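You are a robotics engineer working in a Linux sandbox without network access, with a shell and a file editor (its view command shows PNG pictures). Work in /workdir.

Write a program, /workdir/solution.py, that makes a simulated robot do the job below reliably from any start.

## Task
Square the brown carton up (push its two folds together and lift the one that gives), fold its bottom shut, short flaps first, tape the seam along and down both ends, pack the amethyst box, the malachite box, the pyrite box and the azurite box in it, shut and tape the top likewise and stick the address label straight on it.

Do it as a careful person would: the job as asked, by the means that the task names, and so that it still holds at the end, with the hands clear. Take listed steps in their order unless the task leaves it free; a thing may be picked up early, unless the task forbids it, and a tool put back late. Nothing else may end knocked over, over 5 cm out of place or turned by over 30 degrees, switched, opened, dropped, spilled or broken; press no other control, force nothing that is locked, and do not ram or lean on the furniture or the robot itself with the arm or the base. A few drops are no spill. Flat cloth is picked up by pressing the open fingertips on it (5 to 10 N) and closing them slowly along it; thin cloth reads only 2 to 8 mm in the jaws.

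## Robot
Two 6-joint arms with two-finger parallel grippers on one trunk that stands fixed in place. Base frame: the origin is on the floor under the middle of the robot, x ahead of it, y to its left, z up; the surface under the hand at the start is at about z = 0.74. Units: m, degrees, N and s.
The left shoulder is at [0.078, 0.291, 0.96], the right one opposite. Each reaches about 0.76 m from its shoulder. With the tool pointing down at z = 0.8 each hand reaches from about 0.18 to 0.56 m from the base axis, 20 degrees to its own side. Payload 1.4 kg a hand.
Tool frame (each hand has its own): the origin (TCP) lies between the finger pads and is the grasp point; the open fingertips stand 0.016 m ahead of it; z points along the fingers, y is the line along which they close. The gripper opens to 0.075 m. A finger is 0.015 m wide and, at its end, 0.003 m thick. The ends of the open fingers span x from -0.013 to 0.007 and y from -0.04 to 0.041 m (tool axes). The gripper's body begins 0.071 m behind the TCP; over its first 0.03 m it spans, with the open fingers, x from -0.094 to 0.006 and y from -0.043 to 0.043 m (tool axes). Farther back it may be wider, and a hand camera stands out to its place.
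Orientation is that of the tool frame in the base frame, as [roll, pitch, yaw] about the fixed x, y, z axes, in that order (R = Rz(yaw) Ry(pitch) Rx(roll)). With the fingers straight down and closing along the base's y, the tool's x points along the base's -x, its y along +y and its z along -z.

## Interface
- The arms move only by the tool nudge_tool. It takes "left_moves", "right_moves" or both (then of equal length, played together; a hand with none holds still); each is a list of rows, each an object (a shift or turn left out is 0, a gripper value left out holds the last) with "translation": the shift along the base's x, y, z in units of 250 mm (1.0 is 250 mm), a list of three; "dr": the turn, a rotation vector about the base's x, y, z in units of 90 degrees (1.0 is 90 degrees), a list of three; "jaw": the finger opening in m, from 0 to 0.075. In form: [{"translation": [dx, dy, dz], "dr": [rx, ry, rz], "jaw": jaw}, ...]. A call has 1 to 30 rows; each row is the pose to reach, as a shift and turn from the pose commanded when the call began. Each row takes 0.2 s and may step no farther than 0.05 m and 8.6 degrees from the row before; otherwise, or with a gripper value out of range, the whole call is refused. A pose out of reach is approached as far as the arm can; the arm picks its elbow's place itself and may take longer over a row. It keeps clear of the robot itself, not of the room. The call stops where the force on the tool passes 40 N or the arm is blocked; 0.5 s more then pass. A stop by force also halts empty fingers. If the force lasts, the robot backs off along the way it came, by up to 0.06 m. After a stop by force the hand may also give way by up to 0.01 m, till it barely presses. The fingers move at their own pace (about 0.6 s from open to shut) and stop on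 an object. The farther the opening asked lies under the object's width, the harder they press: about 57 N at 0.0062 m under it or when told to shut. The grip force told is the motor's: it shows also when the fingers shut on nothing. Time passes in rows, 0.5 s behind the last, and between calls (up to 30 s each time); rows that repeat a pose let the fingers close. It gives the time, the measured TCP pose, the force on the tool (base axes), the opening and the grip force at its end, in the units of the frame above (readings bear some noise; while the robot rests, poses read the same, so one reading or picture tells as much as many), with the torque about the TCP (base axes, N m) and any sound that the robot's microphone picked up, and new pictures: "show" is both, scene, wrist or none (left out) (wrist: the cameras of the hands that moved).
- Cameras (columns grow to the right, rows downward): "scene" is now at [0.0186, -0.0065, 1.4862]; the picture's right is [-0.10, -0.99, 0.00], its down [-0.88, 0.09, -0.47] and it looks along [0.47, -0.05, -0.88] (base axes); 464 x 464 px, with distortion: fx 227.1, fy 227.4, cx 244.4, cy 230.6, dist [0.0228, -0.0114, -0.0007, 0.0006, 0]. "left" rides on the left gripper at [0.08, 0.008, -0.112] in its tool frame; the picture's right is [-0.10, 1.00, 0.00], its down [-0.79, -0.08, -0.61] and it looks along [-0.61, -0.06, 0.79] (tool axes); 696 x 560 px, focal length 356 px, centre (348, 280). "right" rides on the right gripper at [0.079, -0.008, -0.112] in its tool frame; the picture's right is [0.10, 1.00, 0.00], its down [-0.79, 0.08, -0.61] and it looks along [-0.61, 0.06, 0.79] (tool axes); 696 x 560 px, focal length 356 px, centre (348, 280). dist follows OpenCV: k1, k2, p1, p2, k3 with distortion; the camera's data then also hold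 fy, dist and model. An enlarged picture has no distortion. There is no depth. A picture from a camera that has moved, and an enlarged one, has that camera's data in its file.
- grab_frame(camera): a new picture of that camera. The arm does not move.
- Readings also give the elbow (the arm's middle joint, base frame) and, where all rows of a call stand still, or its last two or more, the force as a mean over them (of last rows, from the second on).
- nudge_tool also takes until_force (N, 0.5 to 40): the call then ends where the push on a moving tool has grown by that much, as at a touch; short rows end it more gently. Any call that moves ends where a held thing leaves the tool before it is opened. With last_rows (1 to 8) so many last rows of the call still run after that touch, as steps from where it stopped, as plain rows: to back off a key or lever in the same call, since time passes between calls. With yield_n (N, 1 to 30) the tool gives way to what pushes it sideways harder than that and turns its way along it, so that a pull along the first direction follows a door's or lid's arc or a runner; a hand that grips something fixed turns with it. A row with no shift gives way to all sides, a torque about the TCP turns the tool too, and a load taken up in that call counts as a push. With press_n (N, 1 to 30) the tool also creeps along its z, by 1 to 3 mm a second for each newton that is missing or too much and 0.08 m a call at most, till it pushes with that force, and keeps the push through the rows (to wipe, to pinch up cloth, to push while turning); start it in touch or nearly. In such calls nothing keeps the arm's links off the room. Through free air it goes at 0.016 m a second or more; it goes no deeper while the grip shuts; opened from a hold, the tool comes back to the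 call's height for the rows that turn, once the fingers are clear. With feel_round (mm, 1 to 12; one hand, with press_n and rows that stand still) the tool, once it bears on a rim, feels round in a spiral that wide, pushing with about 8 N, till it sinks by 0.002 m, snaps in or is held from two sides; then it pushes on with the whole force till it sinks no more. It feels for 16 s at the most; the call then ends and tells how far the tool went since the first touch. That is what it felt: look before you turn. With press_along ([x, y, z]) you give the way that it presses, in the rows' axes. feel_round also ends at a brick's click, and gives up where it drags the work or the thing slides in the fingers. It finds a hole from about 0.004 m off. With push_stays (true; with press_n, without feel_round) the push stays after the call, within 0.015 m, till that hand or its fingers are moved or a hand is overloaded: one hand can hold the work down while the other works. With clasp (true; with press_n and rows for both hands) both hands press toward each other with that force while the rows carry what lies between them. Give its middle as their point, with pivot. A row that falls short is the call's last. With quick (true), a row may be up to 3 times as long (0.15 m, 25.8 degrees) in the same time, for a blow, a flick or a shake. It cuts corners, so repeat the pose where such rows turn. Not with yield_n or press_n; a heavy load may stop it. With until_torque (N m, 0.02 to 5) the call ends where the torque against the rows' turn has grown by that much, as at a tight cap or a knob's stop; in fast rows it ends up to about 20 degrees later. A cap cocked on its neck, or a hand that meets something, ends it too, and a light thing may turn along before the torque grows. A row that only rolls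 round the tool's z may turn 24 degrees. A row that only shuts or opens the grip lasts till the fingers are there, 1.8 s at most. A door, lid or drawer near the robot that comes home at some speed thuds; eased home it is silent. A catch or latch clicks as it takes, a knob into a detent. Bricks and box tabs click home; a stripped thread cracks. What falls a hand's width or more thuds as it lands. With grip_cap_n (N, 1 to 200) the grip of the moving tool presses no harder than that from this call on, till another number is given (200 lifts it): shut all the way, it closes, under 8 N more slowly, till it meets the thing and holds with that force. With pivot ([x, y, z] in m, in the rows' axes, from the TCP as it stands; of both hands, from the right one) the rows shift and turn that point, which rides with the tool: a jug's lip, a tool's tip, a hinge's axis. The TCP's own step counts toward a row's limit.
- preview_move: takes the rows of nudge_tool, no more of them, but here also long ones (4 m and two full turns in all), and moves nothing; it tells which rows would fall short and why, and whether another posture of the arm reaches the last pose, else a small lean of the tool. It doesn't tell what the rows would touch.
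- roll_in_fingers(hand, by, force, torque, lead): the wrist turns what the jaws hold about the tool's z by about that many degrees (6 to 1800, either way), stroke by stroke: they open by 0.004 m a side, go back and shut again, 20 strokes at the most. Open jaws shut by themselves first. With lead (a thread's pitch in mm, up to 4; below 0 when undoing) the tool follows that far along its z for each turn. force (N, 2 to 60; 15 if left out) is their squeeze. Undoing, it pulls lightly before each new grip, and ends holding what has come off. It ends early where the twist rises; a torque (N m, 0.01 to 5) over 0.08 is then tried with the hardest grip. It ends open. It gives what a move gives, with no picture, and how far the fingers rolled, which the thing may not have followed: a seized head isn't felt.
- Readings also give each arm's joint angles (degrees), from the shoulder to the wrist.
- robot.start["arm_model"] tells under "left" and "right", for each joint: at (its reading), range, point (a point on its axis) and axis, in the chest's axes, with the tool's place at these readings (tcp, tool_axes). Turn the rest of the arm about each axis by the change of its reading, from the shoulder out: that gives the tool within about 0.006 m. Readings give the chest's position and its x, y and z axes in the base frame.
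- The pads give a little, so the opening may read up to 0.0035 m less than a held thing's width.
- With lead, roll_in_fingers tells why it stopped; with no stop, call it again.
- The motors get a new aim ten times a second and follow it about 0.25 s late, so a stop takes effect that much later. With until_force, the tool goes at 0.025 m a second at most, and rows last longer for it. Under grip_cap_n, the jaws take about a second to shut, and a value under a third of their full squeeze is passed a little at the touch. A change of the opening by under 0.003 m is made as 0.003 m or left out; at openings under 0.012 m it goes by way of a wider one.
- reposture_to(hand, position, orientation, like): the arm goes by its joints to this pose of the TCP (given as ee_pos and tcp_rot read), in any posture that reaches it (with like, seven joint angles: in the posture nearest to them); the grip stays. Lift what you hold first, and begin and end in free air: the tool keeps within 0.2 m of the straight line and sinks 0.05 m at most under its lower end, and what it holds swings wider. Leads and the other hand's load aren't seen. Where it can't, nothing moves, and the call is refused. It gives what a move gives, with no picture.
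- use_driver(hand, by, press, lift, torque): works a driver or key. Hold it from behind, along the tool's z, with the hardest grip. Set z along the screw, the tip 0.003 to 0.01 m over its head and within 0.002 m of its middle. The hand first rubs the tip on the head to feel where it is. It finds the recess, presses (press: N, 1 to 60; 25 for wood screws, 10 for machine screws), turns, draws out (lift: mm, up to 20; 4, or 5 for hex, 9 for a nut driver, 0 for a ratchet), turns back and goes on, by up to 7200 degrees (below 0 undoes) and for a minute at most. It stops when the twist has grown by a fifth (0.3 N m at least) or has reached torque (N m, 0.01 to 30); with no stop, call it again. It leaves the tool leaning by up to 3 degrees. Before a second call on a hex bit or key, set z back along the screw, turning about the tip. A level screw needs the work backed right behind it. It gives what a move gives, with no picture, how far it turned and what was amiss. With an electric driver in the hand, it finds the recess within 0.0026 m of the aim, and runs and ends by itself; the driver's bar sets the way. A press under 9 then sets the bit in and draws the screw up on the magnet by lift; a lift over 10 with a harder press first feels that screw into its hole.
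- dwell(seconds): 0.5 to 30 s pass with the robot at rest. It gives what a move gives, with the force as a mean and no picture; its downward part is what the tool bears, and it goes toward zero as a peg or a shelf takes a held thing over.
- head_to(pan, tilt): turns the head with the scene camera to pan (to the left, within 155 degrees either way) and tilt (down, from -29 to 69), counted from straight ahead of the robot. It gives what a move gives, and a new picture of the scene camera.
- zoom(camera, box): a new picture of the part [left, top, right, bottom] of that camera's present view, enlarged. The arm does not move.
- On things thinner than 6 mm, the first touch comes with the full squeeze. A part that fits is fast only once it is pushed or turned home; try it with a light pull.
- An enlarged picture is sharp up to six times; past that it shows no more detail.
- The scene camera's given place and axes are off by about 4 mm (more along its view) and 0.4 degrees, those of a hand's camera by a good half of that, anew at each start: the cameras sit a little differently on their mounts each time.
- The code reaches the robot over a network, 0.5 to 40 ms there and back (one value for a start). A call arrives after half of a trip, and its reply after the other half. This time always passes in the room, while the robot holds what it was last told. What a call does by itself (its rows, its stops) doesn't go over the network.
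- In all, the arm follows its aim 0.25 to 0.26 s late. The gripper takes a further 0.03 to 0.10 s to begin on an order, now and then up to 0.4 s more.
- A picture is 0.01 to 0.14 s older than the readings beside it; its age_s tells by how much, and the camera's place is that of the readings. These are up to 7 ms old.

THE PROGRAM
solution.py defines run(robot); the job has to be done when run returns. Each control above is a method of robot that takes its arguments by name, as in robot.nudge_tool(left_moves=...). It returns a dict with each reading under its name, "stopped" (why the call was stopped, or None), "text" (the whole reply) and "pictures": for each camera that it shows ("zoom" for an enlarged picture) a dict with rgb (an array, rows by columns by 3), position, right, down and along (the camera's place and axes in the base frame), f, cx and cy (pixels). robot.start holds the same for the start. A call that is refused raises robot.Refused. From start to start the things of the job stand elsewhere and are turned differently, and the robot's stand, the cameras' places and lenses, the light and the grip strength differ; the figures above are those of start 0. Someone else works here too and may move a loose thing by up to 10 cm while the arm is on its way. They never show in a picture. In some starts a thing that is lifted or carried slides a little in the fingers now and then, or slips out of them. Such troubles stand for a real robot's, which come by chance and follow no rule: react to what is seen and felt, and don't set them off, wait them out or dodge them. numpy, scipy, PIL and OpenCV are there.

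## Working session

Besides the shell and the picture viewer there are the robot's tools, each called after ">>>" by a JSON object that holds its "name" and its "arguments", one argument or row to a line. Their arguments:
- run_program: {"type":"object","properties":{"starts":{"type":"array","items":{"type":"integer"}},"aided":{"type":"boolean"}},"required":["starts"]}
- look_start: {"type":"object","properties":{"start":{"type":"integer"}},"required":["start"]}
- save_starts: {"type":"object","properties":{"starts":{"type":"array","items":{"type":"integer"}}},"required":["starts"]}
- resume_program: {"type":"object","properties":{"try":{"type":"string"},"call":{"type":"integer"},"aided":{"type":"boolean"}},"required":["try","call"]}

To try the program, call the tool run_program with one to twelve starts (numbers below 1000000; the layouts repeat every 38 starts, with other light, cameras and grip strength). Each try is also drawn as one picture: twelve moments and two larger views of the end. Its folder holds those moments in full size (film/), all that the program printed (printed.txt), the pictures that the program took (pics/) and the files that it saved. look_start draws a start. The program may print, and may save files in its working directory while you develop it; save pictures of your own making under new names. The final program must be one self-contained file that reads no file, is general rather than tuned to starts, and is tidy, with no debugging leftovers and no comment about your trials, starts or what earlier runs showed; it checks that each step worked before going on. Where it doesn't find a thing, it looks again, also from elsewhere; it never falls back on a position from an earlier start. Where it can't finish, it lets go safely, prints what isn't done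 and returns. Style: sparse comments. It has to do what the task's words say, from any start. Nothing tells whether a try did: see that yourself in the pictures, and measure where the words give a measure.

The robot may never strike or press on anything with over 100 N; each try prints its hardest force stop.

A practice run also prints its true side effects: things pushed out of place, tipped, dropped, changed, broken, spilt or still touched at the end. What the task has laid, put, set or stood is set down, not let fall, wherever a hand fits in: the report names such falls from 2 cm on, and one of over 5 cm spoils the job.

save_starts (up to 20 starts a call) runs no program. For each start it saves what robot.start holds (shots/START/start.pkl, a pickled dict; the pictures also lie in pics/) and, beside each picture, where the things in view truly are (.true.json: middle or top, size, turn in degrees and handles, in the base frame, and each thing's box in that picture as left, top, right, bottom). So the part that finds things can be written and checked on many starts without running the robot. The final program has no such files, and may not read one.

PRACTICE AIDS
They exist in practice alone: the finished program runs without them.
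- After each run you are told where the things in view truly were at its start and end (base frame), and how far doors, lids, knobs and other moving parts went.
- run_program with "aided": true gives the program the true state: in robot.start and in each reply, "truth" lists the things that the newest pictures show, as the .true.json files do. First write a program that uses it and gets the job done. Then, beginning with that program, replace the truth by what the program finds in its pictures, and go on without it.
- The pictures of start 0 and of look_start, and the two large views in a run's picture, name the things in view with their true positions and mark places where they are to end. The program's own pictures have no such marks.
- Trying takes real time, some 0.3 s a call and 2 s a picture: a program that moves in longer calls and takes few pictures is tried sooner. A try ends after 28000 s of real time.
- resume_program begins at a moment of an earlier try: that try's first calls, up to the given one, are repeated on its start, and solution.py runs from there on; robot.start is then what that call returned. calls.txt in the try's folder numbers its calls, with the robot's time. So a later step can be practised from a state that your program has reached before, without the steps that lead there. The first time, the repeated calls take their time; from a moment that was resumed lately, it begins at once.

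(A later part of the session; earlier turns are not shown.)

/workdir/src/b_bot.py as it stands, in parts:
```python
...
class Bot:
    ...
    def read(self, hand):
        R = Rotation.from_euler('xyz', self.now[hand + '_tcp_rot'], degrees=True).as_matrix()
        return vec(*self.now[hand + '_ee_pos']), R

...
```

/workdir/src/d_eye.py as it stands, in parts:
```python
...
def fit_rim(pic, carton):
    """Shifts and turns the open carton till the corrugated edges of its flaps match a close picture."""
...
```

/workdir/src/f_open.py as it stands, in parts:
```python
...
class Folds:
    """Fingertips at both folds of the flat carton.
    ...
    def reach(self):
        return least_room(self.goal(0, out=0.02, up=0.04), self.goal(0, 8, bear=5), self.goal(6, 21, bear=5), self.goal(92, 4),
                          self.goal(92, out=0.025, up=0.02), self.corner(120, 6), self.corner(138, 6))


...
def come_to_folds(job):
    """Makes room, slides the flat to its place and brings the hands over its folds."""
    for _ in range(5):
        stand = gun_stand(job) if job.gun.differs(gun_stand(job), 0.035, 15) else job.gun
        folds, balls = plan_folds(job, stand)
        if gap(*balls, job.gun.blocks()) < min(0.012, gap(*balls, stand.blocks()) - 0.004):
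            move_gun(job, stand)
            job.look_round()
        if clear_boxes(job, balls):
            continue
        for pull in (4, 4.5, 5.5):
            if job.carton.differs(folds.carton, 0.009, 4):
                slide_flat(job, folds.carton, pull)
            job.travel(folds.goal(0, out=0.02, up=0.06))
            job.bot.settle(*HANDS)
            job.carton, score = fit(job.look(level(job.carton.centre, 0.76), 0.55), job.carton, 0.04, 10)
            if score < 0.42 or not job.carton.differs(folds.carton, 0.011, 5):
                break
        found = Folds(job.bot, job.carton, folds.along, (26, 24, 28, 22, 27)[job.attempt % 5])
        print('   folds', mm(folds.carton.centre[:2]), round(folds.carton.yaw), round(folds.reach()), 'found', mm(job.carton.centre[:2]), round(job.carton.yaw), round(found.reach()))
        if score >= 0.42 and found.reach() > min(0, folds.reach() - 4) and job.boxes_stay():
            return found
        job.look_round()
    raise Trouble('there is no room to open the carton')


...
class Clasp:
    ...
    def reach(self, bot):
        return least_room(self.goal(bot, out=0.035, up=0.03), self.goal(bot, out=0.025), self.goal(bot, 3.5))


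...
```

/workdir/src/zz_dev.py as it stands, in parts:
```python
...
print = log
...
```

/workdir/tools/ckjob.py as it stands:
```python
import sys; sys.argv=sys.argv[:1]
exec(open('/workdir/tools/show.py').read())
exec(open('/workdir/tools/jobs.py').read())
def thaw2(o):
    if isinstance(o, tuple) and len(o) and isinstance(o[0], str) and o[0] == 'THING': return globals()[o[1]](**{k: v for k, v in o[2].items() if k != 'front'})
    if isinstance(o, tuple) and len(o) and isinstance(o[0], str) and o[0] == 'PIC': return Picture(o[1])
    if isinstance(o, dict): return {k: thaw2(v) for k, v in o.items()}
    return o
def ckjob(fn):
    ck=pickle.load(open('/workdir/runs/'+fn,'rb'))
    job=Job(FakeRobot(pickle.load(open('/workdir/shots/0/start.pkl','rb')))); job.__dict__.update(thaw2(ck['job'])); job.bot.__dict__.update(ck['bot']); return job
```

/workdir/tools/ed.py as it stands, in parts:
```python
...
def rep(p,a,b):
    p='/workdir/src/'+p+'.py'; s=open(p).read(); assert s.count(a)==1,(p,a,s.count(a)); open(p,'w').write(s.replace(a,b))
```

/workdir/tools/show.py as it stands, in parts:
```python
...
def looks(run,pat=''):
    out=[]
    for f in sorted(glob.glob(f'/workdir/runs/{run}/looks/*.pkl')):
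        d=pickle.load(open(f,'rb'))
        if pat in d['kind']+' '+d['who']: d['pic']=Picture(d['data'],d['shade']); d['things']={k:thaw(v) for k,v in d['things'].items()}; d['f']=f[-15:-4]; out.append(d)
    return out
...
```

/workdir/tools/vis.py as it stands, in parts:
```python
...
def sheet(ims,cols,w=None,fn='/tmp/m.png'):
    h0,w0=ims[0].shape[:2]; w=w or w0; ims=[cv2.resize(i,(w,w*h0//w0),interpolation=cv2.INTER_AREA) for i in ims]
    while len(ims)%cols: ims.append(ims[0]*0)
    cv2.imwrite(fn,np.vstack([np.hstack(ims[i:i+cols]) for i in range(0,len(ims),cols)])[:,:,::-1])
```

```bash
cd /workdir && cat tools/ed.py && python3 - <<'EOF'
exec(open('/workdir/tools/ed.py').read())
rep('f_open', """        found = Folds(job.bot, job.carton, folds.along, (26, 24, 28, 22, 27)[job.attempt % 5])
""", """        found = max((Folds(job.bot, job.carton, folds.along + more, (26, 24, 28, 22, 27)[job.attempt % 5]) for more in (0, 0.012, 0.024)),
                    key=lambda each: min(each.reach(), 2))
""")
rep('f_open', "found.reach() > min(0, folds.reach() - 4) and", "found.reach() > min(0, folds.reach() - 4) - 2 * job.attempt and")
EOF
cut -c1-200 runs/119_start171/log.txt | head -30; echo; grep -n -A60 "== 10 pack" runs/119_start182/log.txt | cut -c1-220; cat src/h_boxes.py
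```

```text
def sub(p,a,b,new):
    p='/workdir/src/'+p+'.py'; s=open(p).read(); i=s.index(a); j=s.index(b,i+1) if b else len(s); open(p,'w').write(s[:i]+new+s[j:])
def rep(p,a,b):
    p='/workdir/src/'+p+'.py'; s=open(p).read(); assert s.count(a)==1,(p,a,s.count(a)); open(p,'w').write(s.replace(a,b))
== 0 survey t=0.0
  cam [4 -2] flat [381 -286] 12 False spot [370 -110] edge 0.2 gun [445 -568] 34
== 1 calibrate t=5.2
  offsets [7 3 0] [5 3 0]
== 2 square_up t=16.5
   take amethyst Grip(hand='left', turn=-90, lean=15, side=0, depth=0.014) [-13 -6 -4] 0.79 [2 -0 -0]
  TROUBLE: a move ended early: stopped in row 5 (left hand): the held thing left the tool; the commanded pose is now the measured one
  TROUBLE: not found: pyrite
  TROUBLE: not found: pyrite
  TROUBLE: not found: pyrite
  TROUBLE: not found: pyrite
  TROUBLE: not found: pyrite
   take amethyst Grip(hand='left', turn=-90, lean=15, side=0, depth=0.014) [-11 -5 -4] 0.79 [1 -1 0]
   take pyrite Grip(hand='left', turn=0, lean=0, side=0, depth=0.014) [9 -3 -6] 0.82 [1 -1 -0]
   folds [370 -210] 0 24 found [373 -220] 2 23
  372 see rated<square_up ly[373 -139] y1 s-5 sc0.54 err[-3 -4] C[379 -138 814] y-89 t0 W? B?/-0/0/0 T?/-0/?/?
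== 3 stand_up t=371.8
  379 see rated<hover<raise_up<stand ly[372 -136] y1 s-2 sc0.56 err[-4 -1] C[379 -138 814] y-89 t0 W92 B0/-0/0/0 T0/?/?/0
   finger [2 -8 0] 0.007
  405 see rated<recognise<raise_up<s bo[373 -111] y1 s0 sc0.54 err[0 -1] C[376 -112 859] y-89 t90 W88 B0/-0/0/2 T0/?/?/0
== 4 fold_short_flaps t=404.6
  410 see rated<hover<fold_short_fla bo[372 -112] y1 s-3 sc0.55 err[-0 -2] C[376 -112 859] y-89 t90 W88 B0/-0/0/2 T0/-0/?/?
  446 see rated<fold_short_flaps bo[372 -108] y1 s2 sc0.48 err  y-88 t90 W? B?/99/0/? T?/-0/?/?
   rim 3 0.018
   rim 1 0.022
== 5 fold_long_flaps t=446.3
   pinch 3.1 [(1.0, 10, 1), (-1.0, 30, 1)]
  453 see rated<hover<fold_long_flap bo[372 -109] y1 s2 sc0.50 err[0 -2] C[376 -110 859] y-88 t90 W91 B94/99/0/0 T0/-0/?/?
  493 see rated<fold_long_flaps bo[368 -107] y-0 s2 sc0.48 err  y-90 t90 W? B?/99/40/? T?/0/?/?
   rim 0 0.01

66:== 10 pack t=624.1
67-  633 see rated<hover<take_by_ends<s up[357 -117] y-1 s0 sc0.52 err[-1 1] C[355 -109 790] y90 t90 W92 B97/98/?/? T0/0/1/?
68-  642 see rated<slide<straighten<pac up[351 -109] y31 s0 sc0.47 err[-1 3] C[350 -103 790] y122 t90 W92 B97/98/?/? T0/0/1/1
69-  646 see rated<look_round<pack up[351 -109] y31 s0 sc0.47 err  y122 t90 W92 B97/?/91/? T0/?/1/?
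70-   take pyrite Grip(hand='left', turn=0, lean=0, side=0.0, depth=0.006) [-7 -5 -1] 0.15 [4 14 13]
71-  TROUBLE: the pyrite box is not in the fingers
72-  669 see rated<recognise<recover up[351 -109] y32 s0 sc0.47 err  y122 t90 W92 B97/?/91/? T0/?/1/?
73-  670 see rated<look_round<recover up[351 -109] y31 s0 sc0.47 err  y122 t90 W92 B97/?/91/? T0/?/1/?
74-  672 see rated<look_round<pack up[351 -109] y31 s0 sc0.47 err  y122 t90 W92 B97/?/91/? T0/?/1/?
75-   take pyrite Grip(hand='left', turn=0, lean=8, side=0.0, depth=0.006) [-6 -1 -4] 0.82 [1 -2 0]
76-   stow 0.36 [22 -1 -5] 4
77-   at [-37 -22 794]
78-   at [-40 -24 791]
79-   in pyr[-13 13 761]y-1
80-  710 see rated<look_round<pack up[360 -119] y37 s0 sc0.42 err  y127 t90 W92 B94/?/91/? T0/?/-1/?
81-   take amethyst Grip(hand='left', turn=0, lean=0, side=0.0, depth=0.006) [-9 -4 -2] 0.85 [2 0 -1]
82-   stow 0.57 [-4 5 -3] 0
83-   at [-37 46 789]
84-   at [-37 31 785]
85-   in ame[-38 -36 769]y-1 pyr[-14 13 761]y1
86-  750 see rated<look_round<pack up[362 -120] y37 s0 sc0.45 err  y127 t90 W92 B95/?/91/? T0/?/-1/?
87-   take malachite Grip(hand='left', turn=0, lean=-8, side=0.0, depth=0.006) [-10 -3 -1] 0.88 [0 -0 2]
88-   stow 0.53 [5 7 -3] -1
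89-   at [40 -25 806]
90-  786 see rated<stow<pack up[362 -120] y37 s0 sc0.44 err  y127 t90 W92 B95/?/91/? T0/?/-1/?
91-   stow 0.54 [3 6 -3] -1
92-   at [37 -23 804]
93-  811 see rated<stow<pack up[362 -120] y37 s0 sc0.45 err  y127 t90 W92 B95/?/91/? T0/?/-1/?
94-   stow 0.52 [3 6 -3] -1
95-   at [40 -23 803]
96-  836 see rated<stow<pack up[362 -120] y37 s0 sc0.45 err  y127 t90 W92 B95/?/90/? T0/?/-1/?
97-  TROUBLE: a box does not go into the carton
98-  848 see rated<recognise<recover up[362 -120] y37 s0 sc0.45 err  y127 t90 W92 B95/?/90/? T0/?/-1/?
99-  850 see rated<look_round<recover up[362 -120] y37 s0 sc0.45 err  y127 t90 W92 B95/?/90/? T0/?/-1/?
100-  851 see rated<look_round<pack up[362 -120] y37 s0 sc0.46 err  y127 t90 W92 B95/?/90/? T0/?/-1/?
101-   take malachite Grip(hand='left', turn=0, lean=0, side=0.0, depth=0.006) [-10 -2 -0] 0.88 [3 0 -3]
102-   stow 0.54 [5 7 -5] -1
103-   at [39 -24 805]
104-  888 see rated<stow<pack up[362 -120] y37 s0 sc0.46 err  y127 t90 W92 B95/?/90/? T0/?/-1/?
105-   stow 0.53 [4 7 -3] -1
106-   at [38 -23 802]
107-   at [38 -23 800]
108-   in ame[-39 -37 766]y-1 mal[36 19 783]y-1 pyr[-15 13 761]y1
109-  917 see rated<look_round<pack up[362 -120] y37 s0 sc0.44 err  y127 t90 W92 B92/?/90/? T0/?/-1/?
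110-   take azurite Grip(hand='left', turn=180, lean=-8, side=0.0, depth=0.006) [-4 5 -3] 0.67 [3 1 1]
111-   stow 0.54 [5 6 -3] -1
112-   at [36 46 789]
113-   at [36 29 778]
114-   in ame[-38 -34 764]y-1 mal[36 31 782]y2 pyr[-17 14 761]y-2 azu[37 -31 764]y-2
115-  957 see rated<look_round<pack up[362 -120] y37 s0 sc0.44 err  y127 t90 W92 B90/?/90/? T0/?/-1/?
116-== 11 fold_short_flaps t=957.1
117-  962 see rated<hover<take_by_ends<s up[363 -120] y37 s0 sc0.49 err[-1 4] C[361 -115 790] y127 t90 W92 B90/90/?/? T0/0/-1/-1
118-  972 see rated<slide<straighten<fol up[348 -112] y5 s0 sc0.47 err[-2 1] C[348 -104 790] y95 t90 W92 B90/90/90/? T0/0/-1/?
119-  974 see rated<hover<fold_short_fla up[347 -113] y5 s0 sc0.47 err[-2 1] C[348 -104 790] y95 t90 W92 B90/90/?/? T0/0/-1/-1
120-  1013 see rated<fold_short_flaps up[346 -112] y4 s0 sc0.39 err  y95 t90 W92 B90/?/?/? T64/?/-1/?
121-  1013 see rated<fold_short_flaps up[345 -111] y5 s0 sc0.42 err  y95 t90 W92 B90/?/?/? T64/?/-1/?
122-   rim 3 0.018
123-   rim 1 0.02
124-== 12 fold_long_flaps t=1013.0
125-  1021 see rated<hover<take_by_ends<s up[347 -111] y4 s0 sc0.42 err[-1 1] C[346 -104 790] y95 t90 W92 B90/90/?/? T64/98/-1/-1
126-  1029 see rated<slide<straighten<fol up[353 -109] y19 s0 sc0.43 err[-1 2] C[352 -103 790] y109 t90 W92 B90/90/?/? T64/98/-1/-1


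# ------------------------------------------------------------------- boxes

GRIP_AT = vec(-0.006, 0, 0.008)
BOX_TOP = TABLE + BOX[2]
PACKING_YAW = 30


@dataclass(frozen=True)
class Grip:
    """A way to take a box; turn is counted from fingers that close across its width."""
    hand: str
    turn: float
    lean: float
    side: float = 0.0
    depth: float = 0.006

    @property
    def span(self):
        return BOX[1] if self.turn % 180 == 0 else BOX[0]

    @property
    def jaw(self):
        return min(self.span + 0.024, 0.075)

    def pose(self, bot, box, back=0.0, jaw=None, force=None):
        R = down(box.yaw + self.turn, self.lean, self.side)
        return bot.pose(self.hand, box.place(UP * (BOX_TOP - self.depth)) - unit(R[:, 2] - UP) * back, R, jaw, GRIP_AT, force)

    def margin(self, job, box, blocks):
        """Above 0 where the hand can reach the box so and keeps clear of the blocks."""
        goals = [{self.hand: self.pose(job.bot, box, back, self.jaw)} for back in (0, 0.055)]
        reach = least_room(*goals)
        return reach - 100 if reach < 0 else min(reach - 5, 1000 * gap(*job.bot.sweep(*goals), blocks) - 6 - job.berth)

    def merit(self, job, box, blocks):
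        return min(self.margin(job, box, blocks), 8) - abs(self.lean) / 15 - abs(self.side) / 4 - (self.hand == 'right') - (self.span > 0.05)


PACKING_GRIPS = [Grip('left', turn, lean) for turn in (0, 180) for lean in (0, 8, -8)]
OTHER_GRIPS = [Grip(hand, turn, lean, side, 0.014 - abs(side) / 5000) for hand in HANDS for turn in (0, 180, 90, -90)
               for lean in (0, 15, -15, 30, -30, 42) for side in (0, 10, -10, 20, -20)]


def come_over_box(job, name, grips):
    """Brings open fingers over a box; gives the grip, and the box as that hand's camera sees it."""
    bot = job.bot
    for _ in range(4):
        box = job.boxes[name]
        grip = max(grips, key=lambda g: g.merit(job, box, job.blocks(box)))
        if grip.margin(job, box, job.blocks(box)) < -12 - job.berth:
            raise Trouble(f'the {name} box cannot be reached')
        job.park(*(h for h in HANDS if h != grip.hand))
        job.travel({grip.hand: grip.pose(bot, box, 0.049 + grip.depth, grip.jaw)})
        bot.settle(grip.hand)
        pic = job.look_from(grip.hand)
        seen, score = fit(pic, box, 0.022, 12, 0.012)
        if score > 0.55 and shows_box(pic, name, seen):
            return grip, seen
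        found = find_box([pic], name)
        if found is None or not box.differs(found, 0.01, 8):
            job.look_round()
            found = job.boxes.get(name)
        if found is None:
            raise Trouble(f'the {name} box is gone from the table')
        job.boxes[name] = replace(found, yaw=box.yaw + wrap(found.yaw - box.yaw, 180))
    raise Trouble(f'the {name} box does not stay put')


def take_box(job, name, grips):
    """Lifts a box; gives the grip."""
    bot = job.bot
    grip, seen = come_over_box(job, name, grips)
    hand = grip.hand
    for _ in range(3):
        bot.go({hand: grip.pose(bot, seen, 0.022 + grip.depth)})
        bot.settle(hand)
        closer, score = fit(job.look_from(hand), seen, 0.013, 5, 0.008)
        print('   take', name, grip, mm(seen.centre - job.boxes[name].centre), round(score, 2), mm(closer.centre - seen.centre))
        seen = closer if score > 0.5 else seen
        bot.go({hand: grip.pose(bot, seen, 0.017 + grip.depth)}, {hand: grip.pose(bot, seen)}, step=0.01)
        bot.settle(hand)
        if bot.lag(hand)[2] < 0.008:
            break
    else:
        job.berth += 8
        raise Trouble(f'the fingers do not get round the {name} box')
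    job.berth = 0
    if abs(bot.grip(hand, 0, rows=7, grip_cap_n=14) - grip.span) > 0.007:
        raise Trouble(f'the {name} box is not in the fingers')
    R = grip.pose(bot, seen)[1]
    corners = np.array([(x, y, grip.depth - z) for x in (-0.02, 0.02) for y in (-0.011, 0.011) for z in (0.019, 0.009)])
    bot.load[hand] = (np.column_stack([corners @ rot(UP, seen.yaw).T @ R + GRIP_AT, np.full(8, 0.014)]),)
    del job.boxes[name]
    job.held_box = seen, grip
    bot.go({hand: grip.pose(bot, seen, 0.055)}, step=0.012)
    return grip


def check_held(job, grip):
    if abs(job.bot.width(grip.hand) - grip.span) > 0.007:
        job.bot.load[grip.hand] = ()
        raise Trouble('a box slipped from the fingers')


def plan_move(job, name, balls):
    """A place for a box where it is out of the way and easy to take, and a grip that brings it there."""
    box = job.boxes[name]
    near, crowded = job.blocks(box), job.blocks(box) + room_for_work(job)
    pic = job.look((0.4, 0.2, TABLE), 0.7)
    plain = cv2.blur(((np.abs(pic.light) < 0.55) & (np.abs(pic.yellow - 0.35) < 0.2)).astype(np.float32), (3, 3))
    patch = np.array([(x, y, TABLE) for x in np.linspace(-0.04, 0.04, 7) for y in np.linspace(-0.04, 0.04, 7)])

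    def cost(trial):
        nearest = min(distance(trial.centre, other) for other in (job.label, job.gun, *job.boxes.values()) if other is not box)
        if trial.centre[0] < job.table_from + 0.05 or nearest < 0.055 or distance(trial.centre, job.carton) < 0.04:
            return np.inf
        seen = trial.place(patch)[pic.shows(trial.place(patch), job.blocks())]
        return (apart(trial.centre, (0.36, 0.2)) + 2 * max(0, 0.085 - nearest) + in_the_way(job, trial, balls, crowded, 0.008)
                + (1 - pic.sample(plain, seen).mean() if len(seen) > 20 else 0.2))
    places = [Box(vec(x, y, 0), yaw) for x in np.arange(0.22, 0.55, 0.025) for y in np.arange(-0.05, 0.43, 0.025) for yaw in (0, -45)]
    places = sorted(((cost(trial), trial) for trial in places), key=lambda rated: rated[0])
    plans = []
    for grip in sorted(OTHER_GRIPS, key=lambda g: -g.merit(job, box, near))[:8]:
        fits = ((price, there) for price, trial in places if price < np.inf
                for there in (trial, replace(trial, yaw=trial.yaw + 180)) if grip.margin(job, there, near) > 0)
        price, there = next(fits, (np.inf, None))
        plans.append((price - 0.05 * grip.merit(job, box, near), there, grip))
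    price, there, grip = min(plans, key=lambda plan: plan[0])
    if there is None:
        raise Trouble(f'there is no free place for the {name} box')
    return there, grip


def room_for_work(job):
    return Carton(job.spot, PACKING_YAW, 'upright').blocks()


def in_the_way(job, box, balls, blocks, spare=0.0):
    return (gap(*balls, box.blocks()) < 0.012 + spare or distance(job.spot, box) < 0.145 + spare
            or max(grip.margin(job, box, blocks) for grip in PACKING_GRIPS) < spare * 400)


def put_box(job, there, grip):
    bot, hand = job.bot, grip.hand
    job.travel({hand: grip.pose(bot, there, 0.055)}, pace=0.025)
    check_held(job, grip)
    bot.go({hand: grip.pose(bot, there, 0.012)}, {hand: grip.pose(bot, there, 0, force=-UP * 3)}, step=0.008)
    bot.load[hand] = ()
    bot.grip(hand, grip.jaw)
    bot.go({hand: grip.pose(bot, there, 0.06)}, step=0.015)


def clear_boxes(job, balls=(np.zeros((1, 3)), 0.0)):
    """Moves the boxes that lie in the way, or where they could not be taken for packing; tells whether there were any."""
    moved = False
    for name in sorted(job.boxes, key=lambda n: apart(job.boxes[n].centre, (0.06, 0.3))):
        if in_the_way(job, job.boxes[name], balls, job.label.blocks() + room_for_work(job)):
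            job.park()
            there, grip = plan_move(job, name, balls)
            put_box(job, there, take_box(job, name, [grip]))
            job.boxes[name], moved = there, True
    if moved:
        job.look_round()
    return moved


# Row, and how far to the right a box goes down and is let go: the second of a row slides up to the first.
# So all keep to the middle, where the short flaps don't reach.
SLOTS = ((-1, 0.022, 0.022), (-1, -0.046, -0.028), (1, 0.022, 0.022), (1, -0.046, -0.028))
OVER_CARTON = (-0.015, 0.012, 0.96)


def stow_pose(bot, grip, carton, row, right, outward, height):
    """The left hand with its camera outside the nearer long wall, leaning only as far as its reach asks."""
    P = carton.at(right, outward * row, height - carton.hinge)
    for side in range(0, 29, 2):
        pose = bot.pose('left', P, rot(carton.ahead, -side) @ down(carton.yaw - 90 * (1 + row), grip.lean), None, GRIP_AT)
        if room('left', pose) > 6:
            break
    return {'left': pose}


def stow(job, grip, row, first, last):
    bot = job.bot
    rest = BOX_TOP - grip.depth + 0.008

    def path(carton, *points):
        return [stow_pose(bot, grip, carton, row, *point) for point in points]

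    def rise(carton, right):
        bot.go(*path(carton, (right, 0.037, 0.81), (right, 0.035, 0.85), (right / 2, 0.022, 0.895), OVER_CARTON), step=0.015)
    for _ in range(3):
        job.travel(path(job.carton, OVER_CARTON)[0], pace=0.025)
        bot.settle('left')
        check_held(job, grip)
        seen, score = fit_rim(job.look_from('left'), job.carton)
        print('   stow', round(score, 2), mm(rot(UP, -seen.yaw) @ (seen.centre - job.carton.centre)), round(seen.yaw - job.carton.yaw))
        if score > 0.28:
            bot.go(*path(seen, (first / 2, 0.012, 0.925), (first, 0.022, 0.895), (first, 0.036, 0.855)), step=0.015)
            bot.settle('left')
            bot.go(*path(seen, (first, 0.038, 0.82), (first, 0.037, rest + 0.013)), step=0.008, hold=1)
            print('   at', mm(rot(UP, -seen.yaw) @ (bot.point('left', GRIP_AT) - seen.centre)))
            if bot.point('left', GRIP_AT)[2] - seen.centre[2] < rest + 0.026:
                break
            rise(seen, first)
        job.park('left')
        job.see_carton()
    else:
        raise Trouble('a box does not go into the carton')
    bot.go(*path(seen, (last, 0.036, rest + 0.013), (last, 0.036, rest - 0.003)), step=0.006)
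    print('   at', mm(rot(UP, -seen.yaw) @ (bot.point('left', GRIP_AT) - seen.centre)))
    check_held(job, grip)
    bot.load['left'] = ()
    bot.grip('left', BOX[1] + 0.007, rows=5)
    rise(seen, last)
    return job.look_from('left'), seen


def pack(job):
    straighten(job, PACKING_YAW)
    job.look_round()
    for _ in range(10):
        if not job.boxes:
            return
        margins = {name: max(grip.margin(job, box, job.blocks(box)) for grip in PACKING_GRIPS) for name, box in job.boxes.items()}
        name = max(margins, key=margins.get)
        if margins[name] < -3 and clear_boxes(job):
            continue
        close = stow(job, take_box(job, name, PACKING_GRIPS), *SLOTS[len(job.packed)])
        print('   in', inside(job.bot))
        if lies_inside(*close, name):
            job.packed.append(name)
        job.look_round()
    raise Trouble('a box does not stay in the carton')
```

```bash
cd /workdir && cat > /tmp/b.py <<'EOF'
exec(open('/workdir/tools/ckjob.py').read())
ls=[d for d in looks('119_start182') if d['kind']=='left' and 640<float(d['f'][:7])<760]
print([(d['f'],d['who']) for d in ls])
ims=[]
for d in ls:
    pic=d['pic']; im=np.clip(pic.rgb,0,255).astype('u1').copy()
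    if 'stow' in d['who']:
        seen,score=fit_rim(pic,d['things']['carton']); print(d['f'],score,seen.centre-d['things']['carton'].centre,seen.yaw)
    ims.append(im)
sheet(ims[:9],3,520)
EOF
python3 /tmp/b.py; cat src/d_eye.py
```

```text
[('00651.1_063', 'come_over_box<take_box<pack'), ('00653.7_064', 'take_box<pack'), ('00677.3_074', 'come_over_box<take_box<pack'), ('00679.8_075', 'take_box<pack'), ('00691.9_076', 'stow<pack'), ('00704.5_077', 'stow<pack'), ('00715.0_082', 'come_over_box<take_box<pack'), ('00718.2_083', 'take_box<pack'), ('00731.1_084', 'stow<pack'), ('00744.6_085', 'stow<pack'), ('00753.7_090', 'come_over_box<take_box<pack'), ('00756.3_091', 'take_box<pack')]
00691.9_076 0.35823247 [ 0.019   0.012  -0.0045] 35.46623672723912
00704.5_077 0.52221155 [ 0.009 -0.005 -0.003] 34.86623672723912
00731.1_084 0.5688653 [-0.006  0.002 -0.003] 36.567051261857785
00744.6_085 0.50480556 [-0.003  0.002 -0.003] 37.167051261857786


# ------------------------------------------------------------------ vision

SAG = 0.012


class Picture:
    """An undistorted picture; shade holds balls (middles, radii) that may hide things in it."""

    def __init__(self, data, shade=None):
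        self.eye = vec(*data['position'])
        self.axes = np.array([data['right'], data['down'], data['along']], float)
        self.f, self.cx, self.cy = data['f'], data['cx'], data['cy']
        self.rgb = data['rgb'].astype(np.float32)
        self.shade = shade
        self.slopes = {}
        log = np.log(cv2.GaussianBlur(self.rgb, (0, 0), 0.8) + 4)
        red, yellow, light = log[..., 0] - log[..., 1], log[..., 1] - log[..., 2], log[..., 1]
        wood = (red > 0.04) & (red < 0.4) & (yellow > 0.17) & (yellow < 0.62) & (light > 3.8)
        wood = wood if wood.mean() > 0.02 else light > 0
        # Wood and card set the white balance: grey things come out at 0, 0.
        self.red = red - np.median(red[wood]) + 0.19
        self.yellow = yellow - np.median(yellow[wood]) + 0.35
        self.light = light - np.median(light[wood])

    def pixel(self, P):
        d = (np.asarray(P) - self.eye) @ self.axes.T
        z = np.maximum(d[..., 2], 1e-3)
        return np.stack([self.cx + self.f * d[..., 0] / z, self.cy + self.f * d[..., 1] / z], axis=-1)

    def point(self, pixels, z):
        pixels = np.asarray(pixels, float)
        u, v = (pixels[..., 0] - self.cx) / self.f, (pixels[..., 1] - self.cy) / self.f
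        ray = np.stack([u, v, np.ones_like(u)], axis=-1) @ self.axes
        return self.eye + ray * ((z - self.eye[2]) / np.minimum(ray[..., 2], -1e-3))[..., None]

    def scale(self, P):
        return self.f / max((np.asarray(P) - self.eye) @ self.axes[2], 0.05)

    def sample(self, image, P):
        uv = self.pixel(P).astype(np.float32)
        flat = uv.reshape(-1, uv.shape[-2], 2)
        out = np.concatenate([cv2.remap(image, flat[i:i + 30000], None, cv2.INTER_LINEAR) for i in range(0, len(flat), 30000)])
        return out.reshape(uv.shape[:-1] + image.shape[2:])

    def shows(self, P, parts=()):
        """Which points are inside the picture and hidden neither by the arms nor by these cuboids."""
        uv = self.pixel(P)
        seen = (uv > 3).all(axis=1) & (uv < np.array(self.rgb.shape[1::-1]) - 4).all(axis=1)
        sight = self.eye - P
        if self.shade is not None:
            middles, radii = self.shade
            d = middles[None] - P[:, None]
            t = np.clip(np.einsum('nmk,nk->nm', d, sight) / (sight ** 2).sum(axis=1)[:, None], 0, 1)
            seen &= (np.linalg.norm(d - t[..., None] * sight[:, None], axis=2) > radii).all(axis=1)
        for centre, half, R in parts:
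            start, way, half = (P - centre) @ R, sight @ R + 1e-12, np.maximum(half - 0.0004, 1e-5)
            t0, t1 = (-half - start) / way, (half - start) / way
            seen &= np.maximum(np.minimum(t0, t1).max(axis=1), 0) >= np.maximum(t0, t1).min(axis=1)
        return seen

    def edges(self, blur):
        """The colour structure tensor, scaled so that a step of any width reads as its height."""
        blur = round(max(blur, 0.7) * 2) / 2
        if blur not in self.slopes:
            tones = np.dstack([self.light, 0.8 * self.yellow, 2.5 * (self.red - 0.45 * self.yellow)]).astype(np.float32)
            tones = cv2.GaussianBlur(tones, (0, 0), blur) * np.float32(2.5 * np.hypot(blur, 1.1))
            gy, gx = np.gradient(tones, axis=(0, 1))
            self.slopes[blur] = np.dstack([(gx * gx).sum(axis=2), (gx * gy).sum(axis=2), (gy * gy).sum(axis=2)])
        return self.slopes[blur]

    def mask(self, colour):
        r, y, light = self.red, self.yellow, self.light
        return {'amethyst': lambda: (y < -0.16) & (r > 0.06),
                'azurite': lambda: (y < -0.2) & (r < -0.08) & (r < -0.25 * y - 0.16),
                'malachite': lambda: (r < -0.18) & (y > 0.06),
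                'pyrite': lambda: ((y > 0.52) | (y - 2 * r > 0.32) & (self.rgb[..., 0] > 240)) & (r > -0.1) & (r < 0.3 * y),
                'red': lambda: (r > 0.5) & (y < 0.4 * r),
                'white': lambda: (np.hypot(r, y) < 0.15) & (light > -0.15)}[colour]()


def blobs(mask, least):
    contours = cv2.findContours(mask.astype(np.uint8), cv2.RETR_EXTERNAL, cv2.CHAIN_APPROX_NONE)[0]
    return [c[:, 0] for c in contours if len(c) >= least]


def footprint(pic, outline, z):
    """Middle, yaw, length and width of the least rectangle round an outline that lies at this height."""
    (x, y), (a, b), yaw = cv2.minAreaRect(pic.point(outline, z)[:, :2].astype(np.float32) * 1000)
    return vec(x, y, 0) / 1000, wrap(yaw + 90 * (b > a), 180), max(a, b) / 1000, min(a, b) / 1000


def cuboid_edges(centre, half, R):
    corners = centre + (CORNERS * half) @ R.T
    return [(corners[i], corners[j]) for i, j in itertools.combinations(range(8), 2)
            if np.abs(CORNERS[i] - CORNERS[j]).sum() == 2 and np.linalg.norm(corners[i] - corners[j]) > 0.006]


def dots(lines, pitch):
    """Points along the lines, and the direction at each."""
    points, ways = [], []
    for p, q in lines:
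        n = max(1, round(np.linalg.norm(q - p) / pitch))
        points.append(p + np.outer((np.arange(n) + 0.5) / n, q - p))
        ways.append(np.tile(unit(q - p), (n, 1)))
    return np.vstack(points), np.vstack(ways)


def outline(pic, thing, pitch):
    """Dots on those edges of a thing that the picture can show, in the thing's own axes."""
    points, ways = dots([e for part in thing.parts() for e in cuboid_edges(*part)] + thing.marks(), pitch)
    seen = pic.shows(thing.place(points), [(thing.place(c), half, rot(UP, thing.yaw) @ R) for c, half, R in thing.solids()])
    return points[seen], ways[seen]


def evidence(pic, P, ways, blur, shifts):
    """For each shift, how well (0 to 1) the picture has edges along the ways at the points."""
    along = pic.pixel(P + ways * 0.002) - pic.pixel(P)
    tx, ty = (along / np.linalg.norm(along, axis=1, keepdims=True)).T
    J = pic.sample(pic.edges(blur * pic.scale(P.mean(axis=0))), P[None] + shifts[:, None])
    across = J[..., 0] * ty * ty - 2 * J[..., 1] * tx * ty + J[..., 2] * tx * tx
    step = np.sqrt(np.maximum(across - 2 * (J[..., 0] + J[..., 2] - across), 0))
    return (step / (step + 0.1)).mean(axis=1)


def fit(pic, thing, reach=0.012, swing=6.0, rise=0.0):
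    """Shifts and turns a thing till its edges match the picture; gives it with its score."""
    size = max(np.linalg.norm(half[:2]) for _, half, _ in thing.bulk())
    score = 0.0
    for step in (size / 30, size / 80, size / 250):
        points, ways = outline(pic, thing, size / 12)
        if len(points) < 12:
            return thing, 0.0
        turn = np.degrees(step / size) * 1.3
        line, lift, yaws = (np.arange(-np.ceil(a / b), np.ceil(a / b) + 0.5) * b
                            for a, b in ((reach, step), (rise, step * 2), (swing, turn)))
        shifts = np.stack(np.meshgrid(line, line, lift), axis=-1).reshape(-1, 3)
        scores = np.array([evidence(pic, thing.centre + points @ rot(UP, thing.yaw + a).T,
                                    ways @ rot(UP, thing.yaw + a).T, step * 0.7, shifts) for a in yaws])
        i, j = np.unravel_index(scores.argmax(), scores.shape)
        thing, score = replace(thing, centre=thing.centre + shifts[j], yaw=thing.yaw + yaws[i]), scores[i, j]
        reach, swing, rise = step * 1.2, turn * 1.2, rise and step * 2
    return thing, score


def fit_tilted(pic, thing, pivot):
    """Refines a fit for one point of the thing, allowing for a camera that is not tilted as it reads."""
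    points, ways = outline(pic, thing, 0.004)

    def misfit(x, blur):
        R = rot(UP, thing.yaw) @ from_rotvec(np.radians(x[3:]))
        return -evidence(pic, thing.place(pivot) + x[:3] / 1000 + (points - pivot) @ R.T, ways @ R.T, blur / 1000, np.zeros((1, 3)))[0]
    x = np.zeros(6)
    for blur in (1.5, 0.7, 0.7, 0.3):
        x = minimize(misfit, x, (blur,), 'Nelder-Mead', options={'initial_simplex': x + np.eye(7, 6) * 2 * blur}).x
    return replace(thing, centre=thing.place(pivot) + x[:3] / 1000 - rot(UP, thing.yaw + x[5]) @ pivot, yaw=thing.yaw + x[5])


def best_fit(tries, least):
    thing, score = max(tries, key=lambda t: t[1], default=(None, 0))
    return thing if score >= least else None


def on_table(P):
    return 0.12 < P[0] < 0.8 and -0.8 < P[1] < 0.62


def find_table_edge(pic, behind):
    """How far ahead the table begins: the first change of tone all across, coming from `behind`."""
    xs, ys = np.arange(behind, 0.15, -0.003), np.linspace(-0.24, 0.3, 45)
    tones, steps = np.dstack([pic.light, pic.yellow, 2 * pic.red]).astype(np.float32), []
    for slope in (-0.02, 0, 0.02):
        tone = pic.sample(tones, np.stack(np.broadcast_arrays(xs[:, None] + ys * slope, ys, TABLE), axis=-1))
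        change = [np.median(part, axis=1) for part in np.split(tone[4:] - tone[:-4], 3, axis=1)]
        steps.append(np.linalg.norm(change, axis=2).min(axis=0))
    return next((x - 0.01 for x, step in zip(xs, np.max(steps, axis=0)) if step > 0.12), xs[-1])


def is_card(pic, P):
    """The share of these places, as far as they show, that has the colour of card or wood."""
    P = P[pic.shows(P)]
    return len(P) and np.mean((np.abs(pic.sample(pic.red, P) - 0.22) < 0.15) & (np.abs(pic.sample(pic.yellow, P) - 0.35) < 0.17))


def weakest_side(pic, flat):
    """The edge evidence of that side of the flat carton which matches worst; one that doesn't show counts as doubtful."""
    scores = []
    for side in rectangle(0.118, 0.1765, TABLE + 0.008):
        points, ways = dots([side], 0.008)
        seen, turn = pic.shows(flat.place(points)), rot(UP, flat.yaw)
        shifts = np.outer(np.arange(-0.004, 0.0045, 0.001), np.cross(turn @ ways[0], UP))
        scores.append(evidence(pic, flat.place(points[seen]), ways[seen] @ turn.T, 0.001, shifts).max() if seen.sum() > 6 else 0.25)
    return min(scores)


def find_flat(pics, last=None):
    """The flat carton: where it was, or by the two dark slots between its upper flaps."""
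    face, tries = np.array([(x, y, TABLE + 0.011) for x in np.linspace(-0.1, 0.1, 9) for y in np.linspace(-0.16, 0.16, 13)]), []
    for pic in pics:
        size = int(0.011 * pic.scale((0.4, -0.15, TABLE))) | 1
        dark = cv2.morphologyEx(pic.light, cv2.MORPH_BLACKHAT, np.ones((size, size), np.uint8))
        guesses = [last] if last else []
        for slot in blobs((dark > 0.25) & (pic.yellow > 0.15), 30):
            middle, yaw, length, width = footprint(pic, slot, TABLE + 0.011)
            if 0.03 < length < 0.085 and width < 0.012 and on_table(middle):
                guesses += [Carton(middle - rot(UP, yaw) @ vec(0.082 * end, -0.035 if turned else 0.035, 0), yaw, 'flat', turned)
                            for end in (1, -1) for turned in (False, True)]
        for guess in guesses:
            if is_card(pic, guess.place(face)) > 0.8:
                flat, score = fit(pic, guess, 0.02, 5)
                tries.append((flat, score * min(1, 0.3 + pic.shows(flat.place(face)).mean()) + weakest_side(pic, flat)))
    return best_fit(tries, 0.68)


def shows_box(pic, name, box, blocks=()):
    """Whether the lid has its colour there, as far as it can be seen."""
    lid = box.place(dots(rectangle(0.028, 0.019, TABLE + BOX[2]), 0.008)[0])
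    seen = lid[pic.shows(lid, blocks) & (pic.sample(pic.rgb, lid)[:, 1] < 250)]
    return len(seen) <= 8 or pic.sample(cv2.dilate(pic.mask(name).astype(np.float32), np.ones((7, 7))), seen).mean() > 0.6


def find_box(pics, name):
    tries = []
    for pic in pics:
        lid = cv2.morphologyEx(pic.mask(name).astype(np.uint8), cv2.MORPH_CLOSE, np.ones((5, 5), np.uint8))
        for blob in blobs(lid, 60):
            middle, yaw, length, width = footprint(pic, blob, TABLE + BOX[2] - 0.004)
            if 0.045 < length < 0.095 and 0.03 < width < 0.075 and on_table(middle):
                tries += [(pic, fit(pic, Box(middle, yaw + a), 0.009, 14)) for a in ((0, 90) if length < width * 1.15 else (0,))]
    return best_fit([(box, score * (1 if shows_box(pic, name, box) else 0.75)) for pic, (box, score) in tries], 0.45)


def find_label(pics, z=LABEL_Z):
    tries = []
    for pic in pics:
        size = int(0.018 * pic.scale((0.55, 0.15, LABEL_Z))) | 1
        kernel = cv2.getStructuringElement(cv2.MORPH_ELLIPSE, (size, size))
        paper = np.zeros(pic.light.shape, np.uint8)
        cv2.fillPoly(paper, blobs(pic.mask('white'), 60), 1)
        for blob in blobs(cv2.morphologyEx(paper, cv2.MORPH_OPEN, kernel), 60):
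            middle, yaw, length, width = footprint(pic, blob, z)
            if abs(length - LABEL[0]) < 0.02 and abs(width - LABEL[1]) < 0.03 and on_table(middle):
                tries.append(fit(pic, Label(level(middle, z - LABEL_Z), yaw), 0.012, 6))
    return best_fit(tries, 0.5)


def find_gun(pics):
    """The tape gun: flat, by its red hub and its red handle; else by its handle and the best match of its outline."""
    handle, tries = dots(rectangle(0.05, 0.005, 0.008), 0.01)[0] + HANDLE, []
    reds = [(pic, cv2.morphologyEx(pic.mask('red').astype(np.float32), cv2.MORPH_OPEN, np.ones((7, 7), np.uint8))) for pic in pics]
    for pic, red in reds:
        for blob in blobs(red, 60):
            hub, _, length, width = footprint(pic, blob, 0.795)
            if 0.055 < width and length < 0.09 and on_table(hub):
                guns = [Gun(hub - rot(UP, yaw) @ ROLL, yaw) for yaw in range(-180, 180, 2)]
                covers = [pic.sample(red, gun.at(handle)).mean() for gun in guns]
                if max(covers) > 0.7:
                    tries.append(fit(pic, guns[np.argmax(covers)], 0.006, 7))
    for pic, red in reds if best_fit(tries, 0.62) is None else []:
        for blob, lie, sign in itertools.product(blobs(red, 60), RESTING, (1, -1)):
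            middle, yaw, length, width = footprint(pic, blob, 0.768)
            if 0.06 < length < 0.2 and width < 0.065 and on_table(middle):
                ends = {s: Gun(np.zeros(3), 0, lie).local(HANDLE + EX * 0.06 * s) for s in (-1, 1)}
                tail, neck = (pic.point(pic.pixel(level(middle + heading(yaw) * sign * s * (length / 2 - 0.008), 0.768)), end[2])
                              for s, end in ends.items())
                yaw = yaw_of(neck - tail)
                gun, score = fit(pic, Gun(level(tail - rot(UP, yaw) @ ends[-1]), yaw, lie), 0.03, 20)
                tries.append((gun, score * (0.5 + 0.5 * pic.shows(gun.at(dots(circle(ROLL, 0.055), 1)[0])).mean())))
    return best_fit(tries, 0.45)


def find_tip(pic, P, pointing):
    """The tip of the dark finger that is thought to end at P."""
    size = int(0.003 * pic.scale(P)) | 1
    grey = (pic.light < -0.1) & (np.abs(pic.yellow) < 0.19) & (np.abs(pic.red) < np.where(pic.light < -0.7, 0.28, 0.12))
    dark = cv2.morphologyEx(grey.astype(np.uint8), cv2.MORPH_OPEN, np.ones((size, size), np.uint8))
    way = unit(pic.pixel(P + pointing * 0.01) - pic.pixel(P))
    fingers = max(blobs(dark, 60), default=None,
                  key=lambda blob: cv2.pointPolygonTest(blob, tuple(pic.pixel(P - pointing * 0.06).astype(np.float32)), True))
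    if fingers is None:
        return None
    fingers = fingers[np.linalg.norm(fingers - pic.pixel(P), axis=1) < 0.04 * pic.scale(P)]
    end = fingers[fingers @ way > np.max(fingers @ way, initial=-1e9) - 0.003 * pic.scale(P)]
    seen = pic.point(end.mean(axis=0), P[2]) if len(end) else None
    return seen if seen is not None and apart(seen, P) < 0.03 else None


def find_roller(pic, P):
    """The black end of the gun's roller, which is thought to be at P."""
    size = int(0.004 * pic.scale(P)) | 1
    black = (pic.light < -0.8) & (np.abs(pic.yellow) < 0.22) & (np.abs(pic.red) < 0.35)
    black = cv2.morphologyEx(black.astype(np.uint8), cv2.MORPH_OPEN, np.ones((size, size), np.uint8))
    spots = [pic.point(cv2.minEnclosingCircle(blob)[0], P[2]) for blob in blobs(black, 12)
             if cv2.minEnclosingCircle(blob)[1] < 0.018 * pic.scale(P)]
    seen = min(spots, key=lambda spot: apart(spot, P), default=None)
    return seen if seen is not None and apart(seen, P) < 0.06 else None


def flap_stands(pic, carton, k):
    """Whether the flutes in the edge of an upper flap show where they would if that stood up."""
    ripples = []
    for angle in range(-12, 22 if k in (NEAR, FAR) else 40):
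        middle, half, R = replace(carton, flaps=(angle,) * 4).parts()[3 * k + 1]
        rim = middle + R[:, 2] * half[2] + np.outer(np.arange(-0.9 * half[0], 0.9 * half[0], 0.0005), R[:, 0])
        light = pic.sample(pic.light, carton.place(rim))
        ripples.append(np.median(np.abs(light - gaussian_filter1d(light, 5))))
    print('   rim', k, round(float(max(ripples)), 3))
    return max(ripples) > 0.038


def lies_inside(pic, carton, name):
    """Whether the box's colour shows over the floor of the open carton."""
    grid = np.stack(np.meshgrid(np.arange(-0.068, 0.069, 0.003), np.arange(-0.1, 0.101, 0.003), TABLE + 0.042), axis=-1)
    floor = replace(carton, centre=level(carton.centre)).place(grid.reshape(-1, 3))
    return pic.sample(pic.mask(name).astype(np.float32), floor[pic.shows(floor)]).sum() > 12


def held_label_twist(pic, P, yaw):
    """How far the label that is held at P is turned from this yaw, if its edge in the fingers shows."""
    paper = cv2.morphologyEx(pic.mask('white').astype(np.uint8), cv2.MORPH_OPEN, np.ones((3, 3), np.uint8))
    for blob in sorted(blobs(paper, 100), key=cv2.contourArea, reverse=True):
        x, y, _ = ((pic.point(blob, P[2] - SAG) - P) @ rot(UP, yaw)).T
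        a, b = np.argmax(y - 2 * x), np.argmax(-y - 2 * x)
        print('   blob', mm((x.mean(), y.mean(), np.ptp(x), np.ptp(y))), mm((x[a], y[a], x[b], y[b])))
        if apart((x.mean(), y.mean()), (0.03, 0)) < 0.06 and min(np.ptp(x), np.ptp(y)) > 0.025:
            whole = abs(y[a] - y[b] - LABEL[1]) < 0.015 and abs(x[a] + x[b] + 0.03) < 0.06
            return np.degrees(np.arctan2(x[b] - x[a], y[a] - y[b])) * whole
    return 0.0


def fit_rim(pic, carton):
    """Shifts and turns the open carton till the corrugated edges of its flaps match a close picture."""
    fine = np.abs(pic.light - cv2.GaussianBlur(pic.light, (0, 0), 3))
    rough = cv2.GaussianBlur(fine / (fine + 0.15), (0, 0), 2.4)
    points = dots(rectangle(WIDTH / 2, LENGTH / 2, carton.hinge + FLAP - 0.002), 0.008)[0]
    points = points[pic.shows(carton.place(points))]
    if len(points) < 25:
        return carton, 0.0
    for step, count in ((0.003, 7), (0.001, 3)):
        line, yaws = np.arange(-count, count + 1) * step, carton.yaw + np.arange(-4, 5) * step * 600
        shifts = np.stack(np.meshgrid(line, line, np.arange(-3, 4) * step * 1.5), axis=-1).reshape(-1, 3)
        scores = np.array([pic.sample(rough, carton.centre + points @ rot(UP, a).T + shifts[:, None]).mean(axis=1) for a in yaws])
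        i, j = np.unravel_index(scores.argmax(), scores.shape)
        carton = replace(carton, centre=carton.centre + shifts[j], yaw=yaws[i])
    return carton, scores[i, j]


def seam_tint(pic, carton, places):
    """How much more orange than the card beside it the seam is at these places."""
    def tone(right, lines):
        return np.median(pic.sample(pic.red + pic.yellow, np.array([carton.at(right, ahead, 0.002) for ahead in lines])))
    return np.array([tone(right, np.linspace(-0.012, 0.012, 8)) - tone(right, (-0.05, -0.04, 0.04, 0.05)) for right in places])


def wall_is_taped(pic, carton):
    """Whether the tape runs well down the right end wall, from where the picture shows its upper edge."""
    depths, lines = np.arange(-0.03, 0.1, 0.002), np.arange(-0.06, 0.061, 0.004)
    wall = np.array([[carton.at(LENGTH / 2 + 0.002, ahead, -depth) for ahead in lines] for depth in depths])
    tone, light = pic.sample(pic.red + pic.yellow, wall), pic.sample(pic.light, wall)
    middle = max(range(9, 22), key=lambda i: tone[15:45, i - 5:i + 6].sum())
    beside = [middle - 9, middle - 8, middle + 8, middle + 9]
    edge = 2 + np.abs(light[3:29, beside] - light[1:27, beside]).sum(axis=1).argmax()
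    taped = np.median(tone[:, middle - 3:middle + 4], axis=1) > np.median(tone[edge + 4:edge + 25, beside]) + 0.15
    print('   wall', round(lines[middle], 3), round(depths[edge], 3), ''.join('#' if t else '.' for t in taped[edge:]))
    run = max(re.finditer('1+|$', ''.join(map(str, taped.astype(int)))), key=lambda found: len(found[0]))
    return run.start() <= edge + 9 and run.end() > max(edge, run.start()) + 20


def top_agrees(pic, carton):
    """1 if it is dark where the carton would be open from above, or light where it would be closed; else down to 0.6."""
    middle, half, _ = carton.bulk()[0]
    top = carton.place([middle + half * vec(x, y, 1) for x in np.linspace(-0.8, 0.8, 9) for y in np.linspace(-0.8, 0.8, 11)])
    top = top[pic.shows(top)]
    sign = 1 if carton.stance == 'lying' or carton.is_shut else -1 if carton.flaps == UNFOLDED else 0
    return 1 if len(top) < 20 else 1 + np.clip(sign * (np.median(pic.sample(pic.light, top)) + 0.27) * 3, -0.4, 0)


def fit_carton(pic, guess, wide):
    ranges = ((0.004, 3), (0.025, 12), (0.11, 45))[:2 + wide]
    carton, score = max((fit(pic, guess, reach, swing) for reach, swing in ranges), key=lambda t: t[1])
    if guess.stance != 'upright' and guess.flaps[NEAR] < 30:
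        for skews, reach, swing in ((np.arange(-24, 25, 8), 0.008, 8), (np.arange(-3, 4, 3), 0.003, 2)):
            carton, score = max((fit(pic, replace(carton, skew=carton.skew + a), reach, swing) for a in skews), key=lambda t: t[1])
    return replace(carton, yaw=wrap(carton.yaw, 180)), score
```

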